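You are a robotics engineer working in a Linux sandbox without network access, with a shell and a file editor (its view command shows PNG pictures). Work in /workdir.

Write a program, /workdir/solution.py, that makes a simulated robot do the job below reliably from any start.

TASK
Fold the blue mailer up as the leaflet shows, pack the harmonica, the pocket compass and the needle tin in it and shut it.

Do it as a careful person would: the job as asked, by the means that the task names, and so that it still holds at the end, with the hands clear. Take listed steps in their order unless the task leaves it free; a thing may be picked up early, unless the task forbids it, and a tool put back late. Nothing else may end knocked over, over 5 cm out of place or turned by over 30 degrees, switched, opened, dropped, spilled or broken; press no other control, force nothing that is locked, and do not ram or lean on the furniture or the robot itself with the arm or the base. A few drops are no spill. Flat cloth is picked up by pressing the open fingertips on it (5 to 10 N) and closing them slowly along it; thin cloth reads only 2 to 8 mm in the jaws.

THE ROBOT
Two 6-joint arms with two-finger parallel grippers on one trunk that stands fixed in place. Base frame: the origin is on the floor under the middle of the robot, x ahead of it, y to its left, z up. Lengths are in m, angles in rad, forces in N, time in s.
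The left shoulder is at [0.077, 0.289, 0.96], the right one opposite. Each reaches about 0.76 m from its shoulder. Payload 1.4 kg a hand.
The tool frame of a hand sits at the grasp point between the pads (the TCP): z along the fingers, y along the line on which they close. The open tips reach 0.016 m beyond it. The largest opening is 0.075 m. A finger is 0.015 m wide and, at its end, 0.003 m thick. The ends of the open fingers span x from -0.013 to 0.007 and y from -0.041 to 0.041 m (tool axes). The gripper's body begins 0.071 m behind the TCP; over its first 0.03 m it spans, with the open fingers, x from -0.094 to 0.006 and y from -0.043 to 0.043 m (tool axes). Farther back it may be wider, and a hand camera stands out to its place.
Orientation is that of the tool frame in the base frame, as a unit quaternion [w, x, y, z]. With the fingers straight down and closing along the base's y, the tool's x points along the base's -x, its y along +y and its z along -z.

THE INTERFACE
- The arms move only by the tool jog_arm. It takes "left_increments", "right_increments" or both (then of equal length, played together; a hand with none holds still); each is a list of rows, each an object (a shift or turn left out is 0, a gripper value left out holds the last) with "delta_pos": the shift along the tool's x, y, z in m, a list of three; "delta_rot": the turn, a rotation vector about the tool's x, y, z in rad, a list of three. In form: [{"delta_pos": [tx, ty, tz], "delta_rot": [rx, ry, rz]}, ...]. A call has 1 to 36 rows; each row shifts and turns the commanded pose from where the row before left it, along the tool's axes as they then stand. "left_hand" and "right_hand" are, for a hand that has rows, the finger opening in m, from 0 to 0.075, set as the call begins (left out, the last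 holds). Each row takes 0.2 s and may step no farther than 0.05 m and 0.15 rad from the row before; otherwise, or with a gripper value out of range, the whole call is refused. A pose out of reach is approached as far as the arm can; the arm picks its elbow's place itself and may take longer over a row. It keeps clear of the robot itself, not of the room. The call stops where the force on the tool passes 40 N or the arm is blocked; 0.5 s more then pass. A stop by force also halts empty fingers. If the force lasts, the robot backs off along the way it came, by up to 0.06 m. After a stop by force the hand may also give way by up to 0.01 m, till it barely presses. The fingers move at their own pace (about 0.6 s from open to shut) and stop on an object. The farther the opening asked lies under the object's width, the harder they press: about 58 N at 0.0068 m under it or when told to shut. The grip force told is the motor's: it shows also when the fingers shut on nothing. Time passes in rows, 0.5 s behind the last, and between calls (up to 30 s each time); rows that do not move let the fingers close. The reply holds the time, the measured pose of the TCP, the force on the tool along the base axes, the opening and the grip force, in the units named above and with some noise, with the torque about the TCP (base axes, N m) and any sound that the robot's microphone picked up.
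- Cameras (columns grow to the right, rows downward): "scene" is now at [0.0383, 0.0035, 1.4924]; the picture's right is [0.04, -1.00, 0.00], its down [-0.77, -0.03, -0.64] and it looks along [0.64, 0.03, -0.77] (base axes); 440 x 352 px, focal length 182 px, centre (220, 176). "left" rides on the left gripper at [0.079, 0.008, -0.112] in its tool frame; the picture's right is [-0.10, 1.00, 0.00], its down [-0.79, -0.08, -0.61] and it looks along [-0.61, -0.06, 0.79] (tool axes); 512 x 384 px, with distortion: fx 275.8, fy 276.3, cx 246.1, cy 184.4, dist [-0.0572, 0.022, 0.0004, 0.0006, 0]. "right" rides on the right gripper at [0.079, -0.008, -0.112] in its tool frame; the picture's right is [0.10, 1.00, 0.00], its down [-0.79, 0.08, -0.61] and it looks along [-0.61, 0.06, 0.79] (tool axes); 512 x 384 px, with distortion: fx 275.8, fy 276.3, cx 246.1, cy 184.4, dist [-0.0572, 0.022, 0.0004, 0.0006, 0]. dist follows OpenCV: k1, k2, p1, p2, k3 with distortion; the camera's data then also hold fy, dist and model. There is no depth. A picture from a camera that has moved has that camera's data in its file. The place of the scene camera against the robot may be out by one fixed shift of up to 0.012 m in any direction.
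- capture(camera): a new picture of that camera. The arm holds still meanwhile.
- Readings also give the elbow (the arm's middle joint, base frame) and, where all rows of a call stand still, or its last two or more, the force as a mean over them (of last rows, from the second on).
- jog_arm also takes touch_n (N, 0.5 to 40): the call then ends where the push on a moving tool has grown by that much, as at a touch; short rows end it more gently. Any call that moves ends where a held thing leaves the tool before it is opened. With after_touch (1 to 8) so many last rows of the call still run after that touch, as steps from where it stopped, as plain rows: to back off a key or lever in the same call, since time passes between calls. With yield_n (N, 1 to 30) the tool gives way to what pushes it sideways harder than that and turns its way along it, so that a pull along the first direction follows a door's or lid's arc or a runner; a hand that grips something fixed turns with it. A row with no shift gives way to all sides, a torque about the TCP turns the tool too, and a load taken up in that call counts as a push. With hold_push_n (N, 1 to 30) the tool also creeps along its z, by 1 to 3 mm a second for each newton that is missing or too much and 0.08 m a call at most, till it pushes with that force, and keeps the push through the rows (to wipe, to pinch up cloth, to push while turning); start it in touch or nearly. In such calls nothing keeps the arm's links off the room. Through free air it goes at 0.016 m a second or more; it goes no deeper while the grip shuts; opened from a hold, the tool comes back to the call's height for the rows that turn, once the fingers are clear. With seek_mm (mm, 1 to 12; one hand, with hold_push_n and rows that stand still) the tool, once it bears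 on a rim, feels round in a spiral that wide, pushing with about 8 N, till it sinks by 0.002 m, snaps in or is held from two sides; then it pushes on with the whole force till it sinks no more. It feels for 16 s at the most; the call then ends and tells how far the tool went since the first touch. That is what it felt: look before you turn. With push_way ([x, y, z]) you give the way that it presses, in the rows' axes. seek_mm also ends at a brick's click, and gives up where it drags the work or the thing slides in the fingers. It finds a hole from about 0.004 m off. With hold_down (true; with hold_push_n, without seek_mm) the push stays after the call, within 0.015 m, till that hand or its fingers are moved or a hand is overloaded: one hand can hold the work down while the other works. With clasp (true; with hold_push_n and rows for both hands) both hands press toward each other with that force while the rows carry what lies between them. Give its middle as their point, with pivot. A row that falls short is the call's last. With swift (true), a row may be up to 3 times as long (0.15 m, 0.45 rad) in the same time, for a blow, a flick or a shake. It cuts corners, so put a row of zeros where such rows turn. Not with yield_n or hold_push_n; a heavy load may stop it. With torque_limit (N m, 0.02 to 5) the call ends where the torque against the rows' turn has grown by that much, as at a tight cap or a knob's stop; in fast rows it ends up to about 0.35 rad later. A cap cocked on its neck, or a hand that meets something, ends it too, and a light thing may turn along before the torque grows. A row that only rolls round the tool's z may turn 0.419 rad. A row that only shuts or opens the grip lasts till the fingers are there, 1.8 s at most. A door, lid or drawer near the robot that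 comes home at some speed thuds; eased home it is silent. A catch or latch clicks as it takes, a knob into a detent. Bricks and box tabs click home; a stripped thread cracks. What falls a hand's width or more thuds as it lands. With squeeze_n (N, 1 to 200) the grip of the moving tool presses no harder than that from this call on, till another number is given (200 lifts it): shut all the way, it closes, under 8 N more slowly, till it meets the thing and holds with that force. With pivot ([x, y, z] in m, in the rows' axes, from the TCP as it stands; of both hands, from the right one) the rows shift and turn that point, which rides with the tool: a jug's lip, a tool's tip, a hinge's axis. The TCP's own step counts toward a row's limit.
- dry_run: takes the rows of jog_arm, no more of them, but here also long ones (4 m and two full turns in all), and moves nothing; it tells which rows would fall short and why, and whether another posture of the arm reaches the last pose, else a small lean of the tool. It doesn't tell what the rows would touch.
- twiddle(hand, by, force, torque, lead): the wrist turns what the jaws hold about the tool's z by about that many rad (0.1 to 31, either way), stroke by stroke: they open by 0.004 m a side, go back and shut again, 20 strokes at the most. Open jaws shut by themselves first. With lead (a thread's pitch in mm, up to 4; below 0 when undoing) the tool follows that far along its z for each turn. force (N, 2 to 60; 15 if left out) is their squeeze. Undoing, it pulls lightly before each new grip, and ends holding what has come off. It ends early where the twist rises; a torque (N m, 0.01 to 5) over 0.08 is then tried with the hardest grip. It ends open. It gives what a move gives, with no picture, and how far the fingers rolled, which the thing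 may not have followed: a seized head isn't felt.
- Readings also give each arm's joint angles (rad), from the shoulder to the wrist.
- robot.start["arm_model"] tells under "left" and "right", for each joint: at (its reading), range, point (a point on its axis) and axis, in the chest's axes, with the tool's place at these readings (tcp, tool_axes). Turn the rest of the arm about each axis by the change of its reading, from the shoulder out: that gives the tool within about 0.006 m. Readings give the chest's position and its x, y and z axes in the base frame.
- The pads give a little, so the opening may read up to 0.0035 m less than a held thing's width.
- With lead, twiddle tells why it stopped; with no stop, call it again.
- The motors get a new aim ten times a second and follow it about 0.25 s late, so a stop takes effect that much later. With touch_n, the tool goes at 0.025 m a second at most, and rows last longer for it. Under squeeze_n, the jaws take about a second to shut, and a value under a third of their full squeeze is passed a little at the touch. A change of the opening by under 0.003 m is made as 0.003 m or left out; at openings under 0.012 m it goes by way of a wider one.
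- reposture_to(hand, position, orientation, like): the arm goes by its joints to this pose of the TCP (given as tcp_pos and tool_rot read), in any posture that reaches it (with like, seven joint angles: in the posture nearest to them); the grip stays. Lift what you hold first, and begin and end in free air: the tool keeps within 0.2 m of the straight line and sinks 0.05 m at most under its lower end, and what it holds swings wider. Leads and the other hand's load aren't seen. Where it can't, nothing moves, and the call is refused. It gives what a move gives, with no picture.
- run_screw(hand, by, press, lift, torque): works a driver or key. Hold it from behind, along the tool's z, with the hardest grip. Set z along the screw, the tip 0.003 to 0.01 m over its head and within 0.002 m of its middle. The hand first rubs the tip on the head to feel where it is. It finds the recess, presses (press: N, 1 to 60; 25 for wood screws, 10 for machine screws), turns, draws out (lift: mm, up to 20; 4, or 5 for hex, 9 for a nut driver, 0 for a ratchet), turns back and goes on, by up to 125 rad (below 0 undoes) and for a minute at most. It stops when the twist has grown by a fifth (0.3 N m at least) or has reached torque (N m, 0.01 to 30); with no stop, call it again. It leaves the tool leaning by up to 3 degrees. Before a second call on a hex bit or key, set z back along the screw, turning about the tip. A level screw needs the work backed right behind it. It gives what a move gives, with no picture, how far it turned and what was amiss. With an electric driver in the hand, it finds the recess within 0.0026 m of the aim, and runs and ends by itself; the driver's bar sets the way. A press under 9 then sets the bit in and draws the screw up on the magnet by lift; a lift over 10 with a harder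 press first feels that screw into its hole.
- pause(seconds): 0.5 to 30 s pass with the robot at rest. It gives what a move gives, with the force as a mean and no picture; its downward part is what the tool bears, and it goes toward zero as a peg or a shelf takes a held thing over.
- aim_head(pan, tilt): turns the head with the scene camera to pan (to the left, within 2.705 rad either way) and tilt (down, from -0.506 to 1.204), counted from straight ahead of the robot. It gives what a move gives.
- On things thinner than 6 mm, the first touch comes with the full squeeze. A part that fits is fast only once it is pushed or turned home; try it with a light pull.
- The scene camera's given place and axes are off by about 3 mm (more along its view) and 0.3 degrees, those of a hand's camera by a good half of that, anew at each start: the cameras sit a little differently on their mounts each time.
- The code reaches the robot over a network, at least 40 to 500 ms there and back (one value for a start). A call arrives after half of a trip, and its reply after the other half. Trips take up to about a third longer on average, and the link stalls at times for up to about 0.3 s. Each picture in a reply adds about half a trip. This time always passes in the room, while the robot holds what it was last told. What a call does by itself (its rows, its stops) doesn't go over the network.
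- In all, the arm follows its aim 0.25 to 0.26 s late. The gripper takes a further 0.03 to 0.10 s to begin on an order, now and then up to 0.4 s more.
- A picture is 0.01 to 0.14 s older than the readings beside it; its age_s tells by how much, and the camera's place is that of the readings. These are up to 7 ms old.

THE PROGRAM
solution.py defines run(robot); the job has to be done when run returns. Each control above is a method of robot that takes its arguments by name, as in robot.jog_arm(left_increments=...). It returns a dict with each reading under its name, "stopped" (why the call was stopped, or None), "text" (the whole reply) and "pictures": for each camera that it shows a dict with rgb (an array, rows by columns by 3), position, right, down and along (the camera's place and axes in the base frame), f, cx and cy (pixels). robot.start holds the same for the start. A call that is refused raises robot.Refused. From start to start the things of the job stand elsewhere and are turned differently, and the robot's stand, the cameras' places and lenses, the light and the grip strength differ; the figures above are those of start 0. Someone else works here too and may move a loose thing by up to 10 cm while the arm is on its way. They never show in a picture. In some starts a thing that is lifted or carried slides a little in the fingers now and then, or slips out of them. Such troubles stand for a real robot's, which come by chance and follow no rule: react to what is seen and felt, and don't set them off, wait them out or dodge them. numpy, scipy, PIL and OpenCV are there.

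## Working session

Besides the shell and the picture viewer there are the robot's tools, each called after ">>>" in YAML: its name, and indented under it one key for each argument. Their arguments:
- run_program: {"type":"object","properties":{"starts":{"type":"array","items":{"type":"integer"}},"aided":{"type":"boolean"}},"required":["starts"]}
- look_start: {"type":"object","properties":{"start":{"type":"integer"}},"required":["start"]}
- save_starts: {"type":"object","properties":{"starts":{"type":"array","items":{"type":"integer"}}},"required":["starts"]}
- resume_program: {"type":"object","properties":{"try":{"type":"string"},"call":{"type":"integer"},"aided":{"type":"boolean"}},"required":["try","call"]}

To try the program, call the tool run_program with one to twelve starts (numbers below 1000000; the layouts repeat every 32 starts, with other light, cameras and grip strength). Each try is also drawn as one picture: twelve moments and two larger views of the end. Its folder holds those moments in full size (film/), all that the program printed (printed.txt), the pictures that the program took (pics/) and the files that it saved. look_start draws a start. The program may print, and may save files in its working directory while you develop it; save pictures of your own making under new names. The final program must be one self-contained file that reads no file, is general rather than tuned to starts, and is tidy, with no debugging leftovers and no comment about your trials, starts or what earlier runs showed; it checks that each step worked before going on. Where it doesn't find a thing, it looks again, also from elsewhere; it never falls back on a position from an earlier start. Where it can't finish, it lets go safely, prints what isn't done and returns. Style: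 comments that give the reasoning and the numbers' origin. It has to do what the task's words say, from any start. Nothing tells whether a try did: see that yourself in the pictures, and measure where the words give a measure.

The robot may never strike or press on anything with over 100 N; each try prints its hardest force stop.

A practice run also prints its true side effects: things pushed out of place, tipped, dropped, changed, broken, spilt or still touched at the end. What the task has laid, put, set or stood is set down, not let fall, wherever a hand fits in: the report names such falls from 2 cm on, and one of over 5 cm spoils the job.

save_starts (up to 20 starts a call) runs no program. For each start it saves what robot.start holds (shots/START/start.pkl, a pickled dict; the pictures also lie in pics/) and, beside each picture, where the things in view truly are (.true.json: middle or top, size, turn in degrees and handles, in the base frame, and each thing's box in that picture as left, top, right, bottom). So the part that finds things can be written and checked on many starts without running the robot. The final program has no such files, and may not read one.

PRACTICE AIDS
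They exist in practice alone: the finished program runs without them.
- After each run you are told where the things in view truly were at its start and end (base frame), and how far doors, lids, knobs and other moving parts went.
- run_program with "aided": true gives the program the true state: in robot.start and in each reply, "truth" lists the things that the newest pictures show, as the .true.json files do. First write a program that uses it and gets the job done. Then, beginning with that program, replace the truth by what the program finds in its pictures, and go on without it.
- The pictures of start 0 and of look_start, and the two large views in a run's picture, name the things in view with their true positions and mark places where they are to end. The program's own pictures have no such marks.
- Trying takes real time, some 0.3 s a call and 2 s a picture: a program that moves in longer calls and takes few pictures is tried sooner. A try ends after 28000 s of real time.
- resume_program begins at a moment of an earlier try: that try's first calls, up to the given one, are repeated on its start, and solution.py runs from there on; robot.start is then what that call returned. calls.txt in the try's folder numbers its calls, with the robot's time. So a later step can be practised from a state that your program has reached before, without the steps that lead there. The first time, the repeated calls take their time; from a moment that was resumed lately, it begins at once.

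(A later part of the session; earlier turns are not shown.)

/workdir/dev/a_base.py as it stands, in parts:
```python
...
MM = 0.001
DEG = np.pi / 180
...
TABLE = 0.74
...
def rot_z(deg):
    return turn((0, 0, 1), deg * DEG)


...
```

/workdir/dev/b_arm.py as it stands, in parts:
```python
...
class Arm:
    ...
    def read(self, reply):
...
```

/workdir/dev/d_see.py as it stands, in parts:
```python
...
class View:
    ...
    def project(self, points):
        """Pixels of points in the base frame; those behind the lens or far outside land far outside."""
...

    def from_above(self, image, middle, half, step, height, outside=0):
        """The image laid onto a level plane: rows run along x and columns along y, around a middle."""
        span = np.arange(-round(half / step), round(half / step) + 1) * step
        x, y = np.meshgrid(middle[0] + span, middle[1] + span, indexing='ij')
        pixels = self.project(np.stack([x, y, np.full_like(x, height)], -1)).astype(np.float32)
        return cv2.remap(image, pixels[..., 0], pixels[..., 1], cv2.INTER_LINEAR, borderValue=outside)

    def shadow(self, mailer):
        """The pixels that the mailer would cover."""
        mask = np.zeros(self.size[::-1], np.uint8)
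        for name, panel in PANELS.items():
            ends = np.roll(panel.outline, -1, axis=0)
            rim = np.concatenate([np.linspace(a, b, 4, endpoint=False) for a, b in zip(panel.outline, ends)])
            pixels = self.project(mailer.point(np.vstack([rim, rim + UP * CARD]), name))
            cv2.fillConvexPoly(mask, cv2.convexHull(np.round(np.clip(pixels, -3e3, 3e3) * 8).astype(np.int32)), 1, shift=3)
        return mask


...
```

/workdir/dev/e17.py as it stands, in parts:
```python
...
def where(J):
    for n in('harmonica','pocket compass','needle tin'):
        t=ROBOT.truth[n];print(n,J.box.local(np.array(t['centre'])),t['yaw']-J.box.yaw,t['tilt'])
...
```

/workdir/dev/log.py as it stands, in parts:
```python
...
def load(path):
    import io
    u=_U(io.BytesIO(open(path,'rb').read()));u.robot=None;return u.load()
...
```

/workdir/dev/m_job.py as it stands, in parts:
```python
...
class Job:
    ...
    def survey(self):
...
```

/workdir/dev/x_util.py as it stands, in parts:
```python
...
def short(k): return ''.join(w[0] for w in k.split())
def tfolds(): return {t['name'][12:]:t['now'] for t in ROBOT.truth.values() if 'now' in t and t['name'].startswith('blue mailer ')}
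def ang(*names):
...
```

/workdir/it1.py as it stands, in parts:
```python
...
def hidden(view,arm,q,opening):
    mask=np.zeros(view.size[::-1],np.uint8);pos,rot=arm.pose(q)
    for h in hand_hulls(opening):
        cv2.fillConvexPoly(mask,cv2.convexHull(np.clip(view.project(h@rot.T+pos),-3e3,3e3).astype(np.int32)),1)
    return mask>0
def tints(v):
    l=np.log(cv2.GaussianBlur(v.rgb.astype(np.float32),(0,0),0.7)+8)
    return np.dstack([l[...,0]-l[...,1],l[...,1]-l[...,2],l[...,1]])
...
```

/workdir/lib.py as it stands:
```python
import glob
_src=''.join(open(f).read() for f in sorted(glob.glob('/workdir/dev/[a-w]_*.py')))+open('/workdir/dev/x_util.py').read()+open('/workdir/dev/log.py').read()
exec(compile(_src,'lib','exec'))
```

View /workdir/v/a.png

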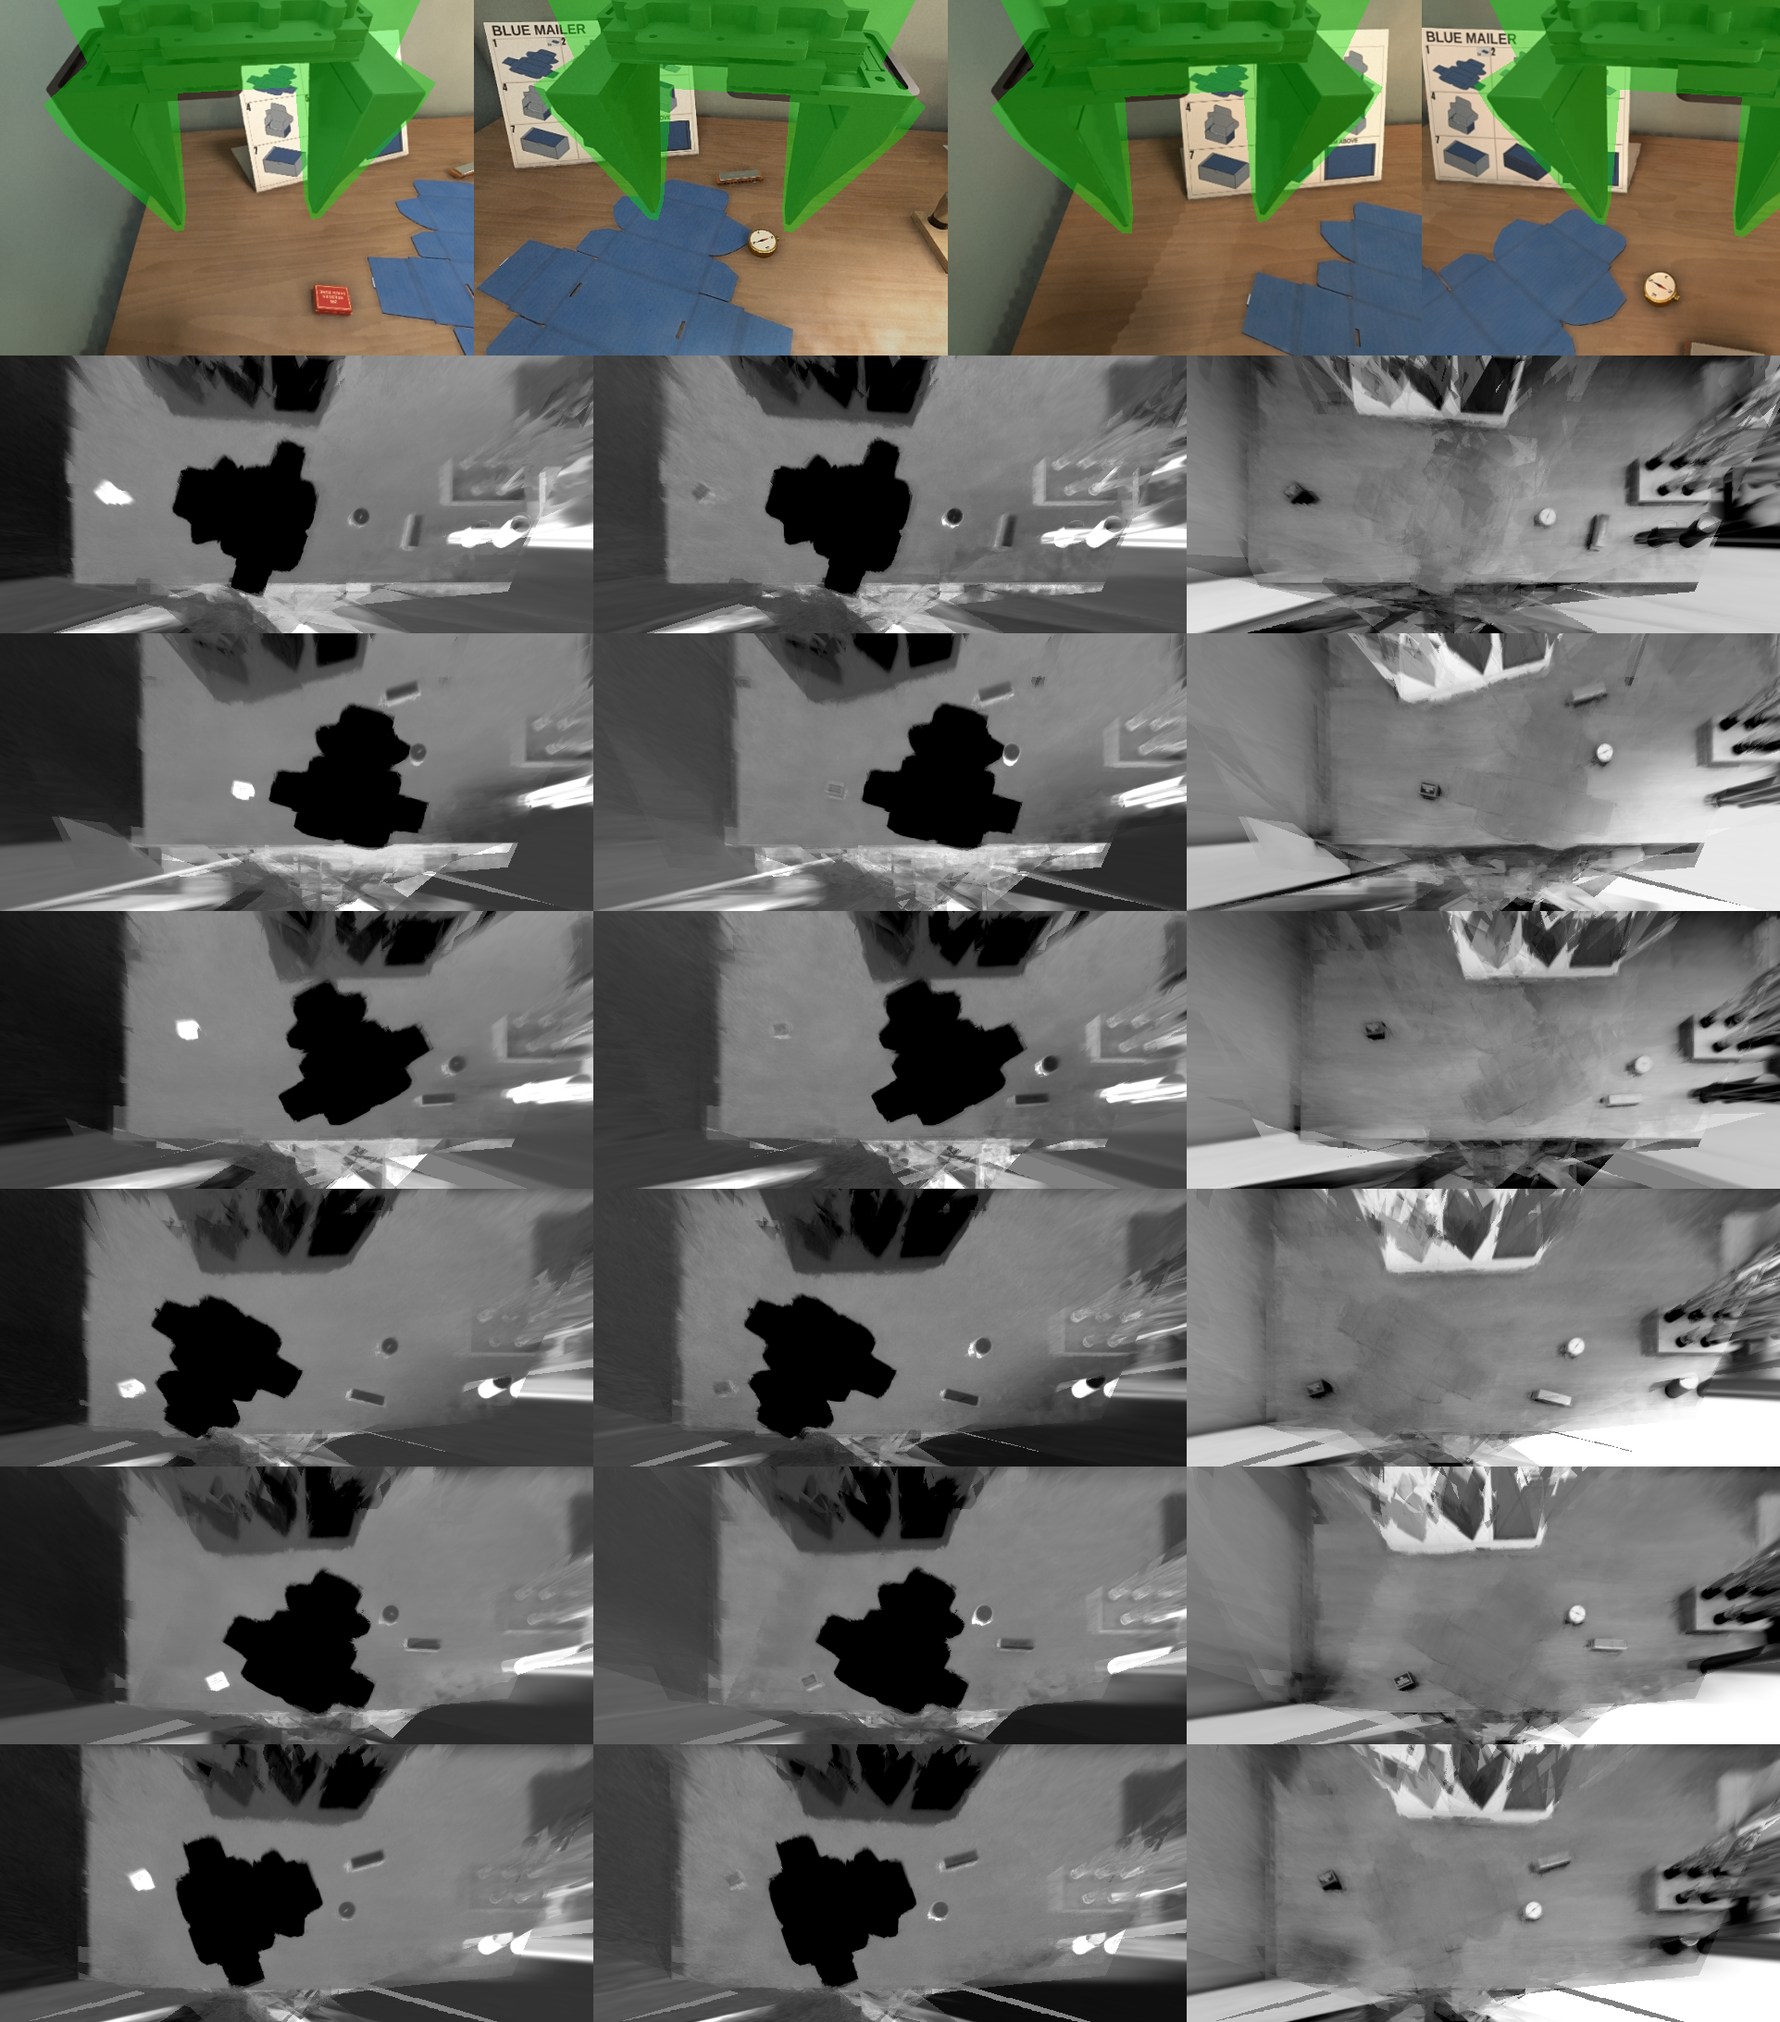

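```bash
cd /workdir && cat > dev/f_room.py <<'EOF'


def mosaic(views, middle, half, step, height, layer):
    """A layer of several views laid onto a level plane; their median drops what only one of them shows."""
    tops = np.array([view.from_above(layer(view), middle, half, step, height, np.nan, steep=True) for view in views])
    count = np.isfinite(tops).sum(0)[None]
    tops.sort(0)
    return (np.take_along_axis(tops, np.maximum(count - 1, 0) // 2, 0) + np.take_along_axis(tops, count // 2 % len(tops), 0))[0] / 2


class Thing:
    """One of the things to pack. Its top differs from the wood in redness: tint is by how much, face its outline
    (length, width and corner radius in mm) and level the height at which that outline is centred on the thing."""

    def __init__(self, name, length, width, tint, face, level):
        self.name, self.length, self.width, self.tint, self.face, self.level = name, length * MM, width * MM, tint, face, level * MM
        self.round = face[0] == face[1]
        self.pos, self.yaw = None, 0.0

    def search(self, views, middle, half, step, yaws, floor=TABLE):
        """The best match: every part of the face has to have the tint, and no part of the rim around it."""
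        size = int((self.face[0] / 2 + 10) * MM / step) + 1
        top = mosaic(views, middle, half + size * step, step, floor + self.level, lambda view: view.redness)
        top = np.clip(np.nan_to_num(top) / self.tint, -0.3, 1.2).astype(np.float32)
        grid = np.moveaxis(np.mgrid[-size:size + 1, -size:size + 1], 0, 2) * step / MM
        half_face, radius, best = np.array(self.face[:2]) / 2, self.face[2], (-np.inf,)
        for yaw in [0.0] if self.round else yaws:
            local = grid @ rot_z(yaw)[:2, :2]
            corner = np.abs(local) - half_face + radius
            outside = np.linalg.norm(np.maximum(corner, 0), axis=2) + np.minimum(corner.max(2), 0) - radius
            within = np.clip(0.5 - outside * MM / step, 0, 1)
            sector = np.round(np.arctan2(*(local / half_face).T[::-1]).T / (60 * DEG)) % 6
            face, rim = ([cv2.filter2D(top, -1, part / part.sum())[size:-size, size:-size]
                          for part in (area * (sector == k) for k in range(6))] for area in (within, (1 - within) * (outside < 8)))
            score = (np.min(face, 0) - np.max(rim, 0) + np.mean(face, 0) - np.mean(rim, 0)) / 2
            cell = np.array(np.unravel_index(score.argmax(), score.shape))
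            if score.max() > best[0]:
                best = score.max(), np.array(middle[:2]) + (cell - (np.array(score.shape) - 1) / 2) * step, yaw
            self.map = score if yaw == ([0.0] if self.round else yaws)[0] else np.maximum(self.map, score)
        return best


def things_to_pack():
    return [Thing('harmonica', 100, 27, -0.2, (88, 24, 2), 17), Thing('pocket compass', 48, 48, -0.2, (39, 39, 19.5), 15),
            Thing('needle tin', 48, 36, 0.5, (50, 39, 4), 8)]
EOF
python3 - <<'EOF'
import re
s=open('/workdir/dev/d_see.py').read()
old=s[s.index("    def from_above("):s.index("    def shadow(")]
new='''    def from_above(self, image, middle, half, step, height, outside=0, steep=False):
        """The image laid onto a level plane: rows run along x and columns along y, around a middle."""
        spans = (at + np.arange(-round(h / step), round(h / step) + 1) * step for at, h in zip(middle, np.broadcast_to(half, 2)))
        x, y = np.meshgrid(*spans, indexing='ij')
        pixels = self.project(np.stack([x, y, np.full_like(x, height)], -1)).astype(np.float32)
        if steep:   # seen flatter than 28 degrees, things are drawn out to twice their height and more
            pixels[np.hypot(x - self.pos[0], y - self.pos[1]) > 1.9 * (self.pos[2] - height)] = -9
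        return cv2.remap(image, pixels[..., 0], pixels[..., 1], cv2.INTER_LINEAR, borderValue=outside)

'''
s=s.replace(old,new)
open('/workdir/dev/d_see.py','w').write(s)
EOF
cat > it2.py <<'EOF'
exec(open('it1.py').read().split("if __name__")[0])
def prep(v,box):
    t=tints(v);h=hidden(v,v.camera.arm,v.q,0.075)
    top=v.from_above(np.where(h[...,None],np.nan,t).astype(np.float32),(0.5,0),(0.2,0.5),0.01,TABLE,(np.nan,)*3)
    r=t[...,0]-np.median(top[top[...,0]+top[...,1]>0.3][:,0])
    r[h|(cv2.dilate(v.shadow(box),np.ones((5,5),np.uint8))>0)]=np.nan;v.redness=r
    l=t[...,2];c=cv2.morphologyEx(l,cv2.MORPH_GRADIENT,np.ones((5,5),np.uint8));c[np.isnan(r)]=np.nan;v.busy=c
import time
if __name__=='__main__':
  rows=[]
  for s in (13,25,23,16,21,2):
    D=load('runs/058_start%s/survey.pk'%s);V=D['views'][1:]+D['more'][:6]
    for v in V+D['more'][6:]: prep(v,D['box'])
    for T in things_to_pack():
        t0=time.time();sc,p,yaw=T.search(V,(0.5,0),np.array((0.3,0.66)),0.003,np.arange(-90,90,10));t=D['truth'][T.name]
        m=T.map.copy();c=np.unravel_index(m.argmax(),m.shape);m[max(0,c[0]-15):c[0]+15,max(0,c[1]-15):c[1]+15]=-1;c=np.array(np.unravel_index(m.argmax(),m.shape))
        print(s,T.name[:6],'%.2f'%sc,(p-t['centre'][:2])*1e3,0 if T.round else (yaw-t['yaw']+90)%180-90,'second %.2f'%m.max(),(c*3+(200,-660)),'%.1fs'%(time.time()-t0),end=' | ')
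        for v in D['more'][6:]:
            if v.tag==T.name:
                sc,p,yaw=T.search([v],p,0.015,0.001,yaw+np.arange(-14,15,2));print('%.2f'%sc,(p-t['centre'][:2])*1e3,0 if T.round else (yaw-t['yaw']+90)%180-90,end='')
        print()
    a=mosaic(V,(0.5,0),(0.4,0.75),0.005,TABLE,lambda v:v.redness);b=mosaic(V,(0.5,0),(0.4,0.75),0.005,TABLE,lambda v:v.busy)
    im=np.dstack([np.abs(a)>0.16,b>0.25,np.isnan(a)])*255
    rows.append(cv2.resize(im[::-1,::-1].astype(np.uint8),None,fx=2,fy=2,interpolation=0))
  cv2.imwrite('v/a.png',np.vstack([np.hstack(rows[:3]),np.hstack(rows[3:])])[...,::-1])
EOF
python3 it2.py
```

```text
13 harmon 0.65 [ 3. -1.] 0.0 second 0.38 [ 434 -507] 1.5s | 0.74 [ 3. -4.] 2.0
13 pocket 0.70 [ 8. -0.] 0 second 0.54 [788 405] 0.2s | 0.83 [ 8. -4.] 0
13 needle 0.67 [-123. -987.] -63.0 second 0.51 [536 519] 1.0s | 0.00 [ -138. -1002.] -77.0
25 harmon 0.76 [1. 3.] 5.0 second 0.29 [ 371 -600] 1.4s | 
25 pocket 0.56 [2. 4.] 0 second 0.27 [ 221 -162] 0.2s | 0.48 [5. 5.] 0
25 needle 0.49 [-4.  1.] 82.0 second 0.35 [ 200 -291] 1.0s | 0.52 [-1.  4.] 68.0
23 harmon 0.66 [1. 2.] -4.0 second 0.28 [ 542 -582] 1.4s | 0.78 [2. 0.] 2.0
23 pocket 0.53 [ 3. -2.] 0 second 0.30 [ 227 -153] 0.2s | 0.66 [ 2. -5.] 0
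23 needle 0.58 [0. 3.] 14.0 second 0.49 [ 404 -615] 1.0s | 0.33 [13.  5.] 0.0
16 harmon 0.83 [ 6. -3.] 4.0 second 0.31 [ 611 -555] 1.4s | 0.70 [ 7. -1.] 0.0
16 pocket 0.71 [12. -3.] 0 second 0.42 [ 383 -558] 0.2s | 0.71 [10. -2.] 0
16 needle 0.71 [7. 0.] 3.0 second 0.68 [ 362 -522] 1.0s | 0.94 [7. 4.] -1.0
21 harmon 0.42 [ 5. -1.] 3.0 second 0.38 [ 629 -657] 1.4s | 0.84 [ 6. -3.] -1.0
21 pocket 0.58 [9. 0.] 0 second 0.18 [758  18] 0.2s | 0.56 [ 8. -1.] 0
21 needle 0.64 [ 4. -1.] -4.0 second 0.30 [ 365 -606] 1.1s | 0.81 [ 8. -3.] 0.0
2 harmon 0.76 [2. 1.] 4.0 second 0.31 [ 608 -549] 1.5s | 0.74 [ 7. -2.] 2.0
2 pocket 0.53 [5. 0.] 0 second 0.35 [770 402] 0.2s | 0.60 [ 5. -2.] 0
2 needle 0.54 [-174. -944.] 85.0 second 0.52 [ 359 -606] 1.1s | 0.00 [-189. -959.] 71.0
```

View /workdir/v/a.png

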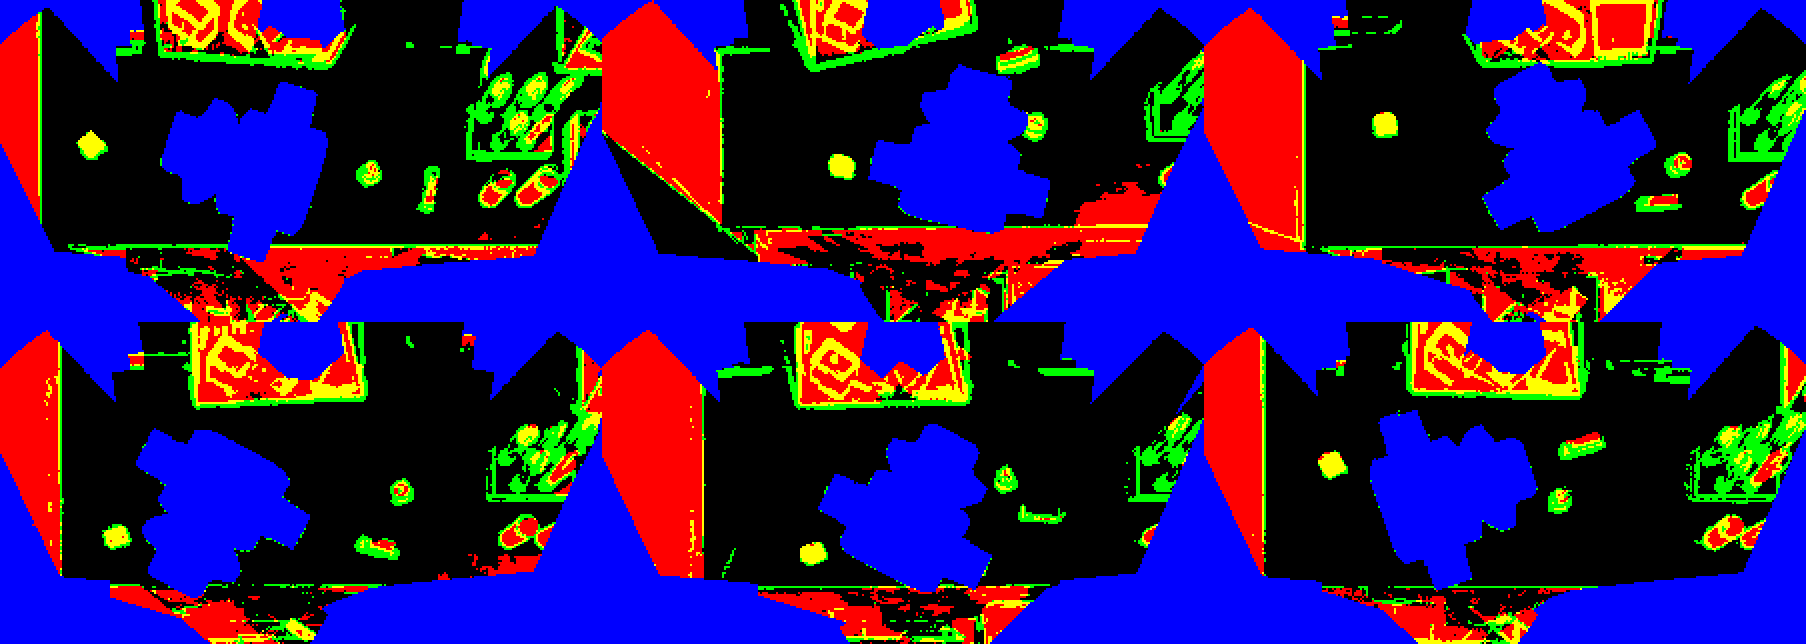

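```bash
cd /workdir && cat > it3.py <<'EOF'
exec(open('it2.py').read().split("import time")[0])
rows=[]
for s in (13,25,23,16,21,2):
    D=load('runs/058_start%s/survey.pk'%s);B=D['box'];t=D['truth']['blue mailer'];print(s,(np.array([B.x,B.y])-t['centre'][:2])*1e3)
    row=[]
    for n in ('harmonica','pocket compass','needle tin'):
        V=[v for v in D['more'][6:] if v.tag==n] or [D['more'][4]];v=V[0];p=D['truth'][n]['centre']
        T=tints(v);f=lambda im:v.from_above(im,p,0.06,0.0006,TABLE+0.016)[::-1,::-1]
        g=lambda a:np.clip(a,0,255).astype(np.uint8)[...,None].repeat(3,2)
        row+=[f(v.rgb),g(f(T[...,0])*250+50),g(f(T[...,0]-T[...,1])*200+128)]
    rows.append(np.hstack(row))
cv2.imwrite('v/a.png',np.vstack(rows)[...,::-1])
EOF
python3 it3.py
```

```text
13 [2.  1.1]
25 [-0.5  1.9]
23 [1.4 3.5]
16 [8.  0.8]
21 [ 6.4 -1.2]
2 [3.4 2.3]
```

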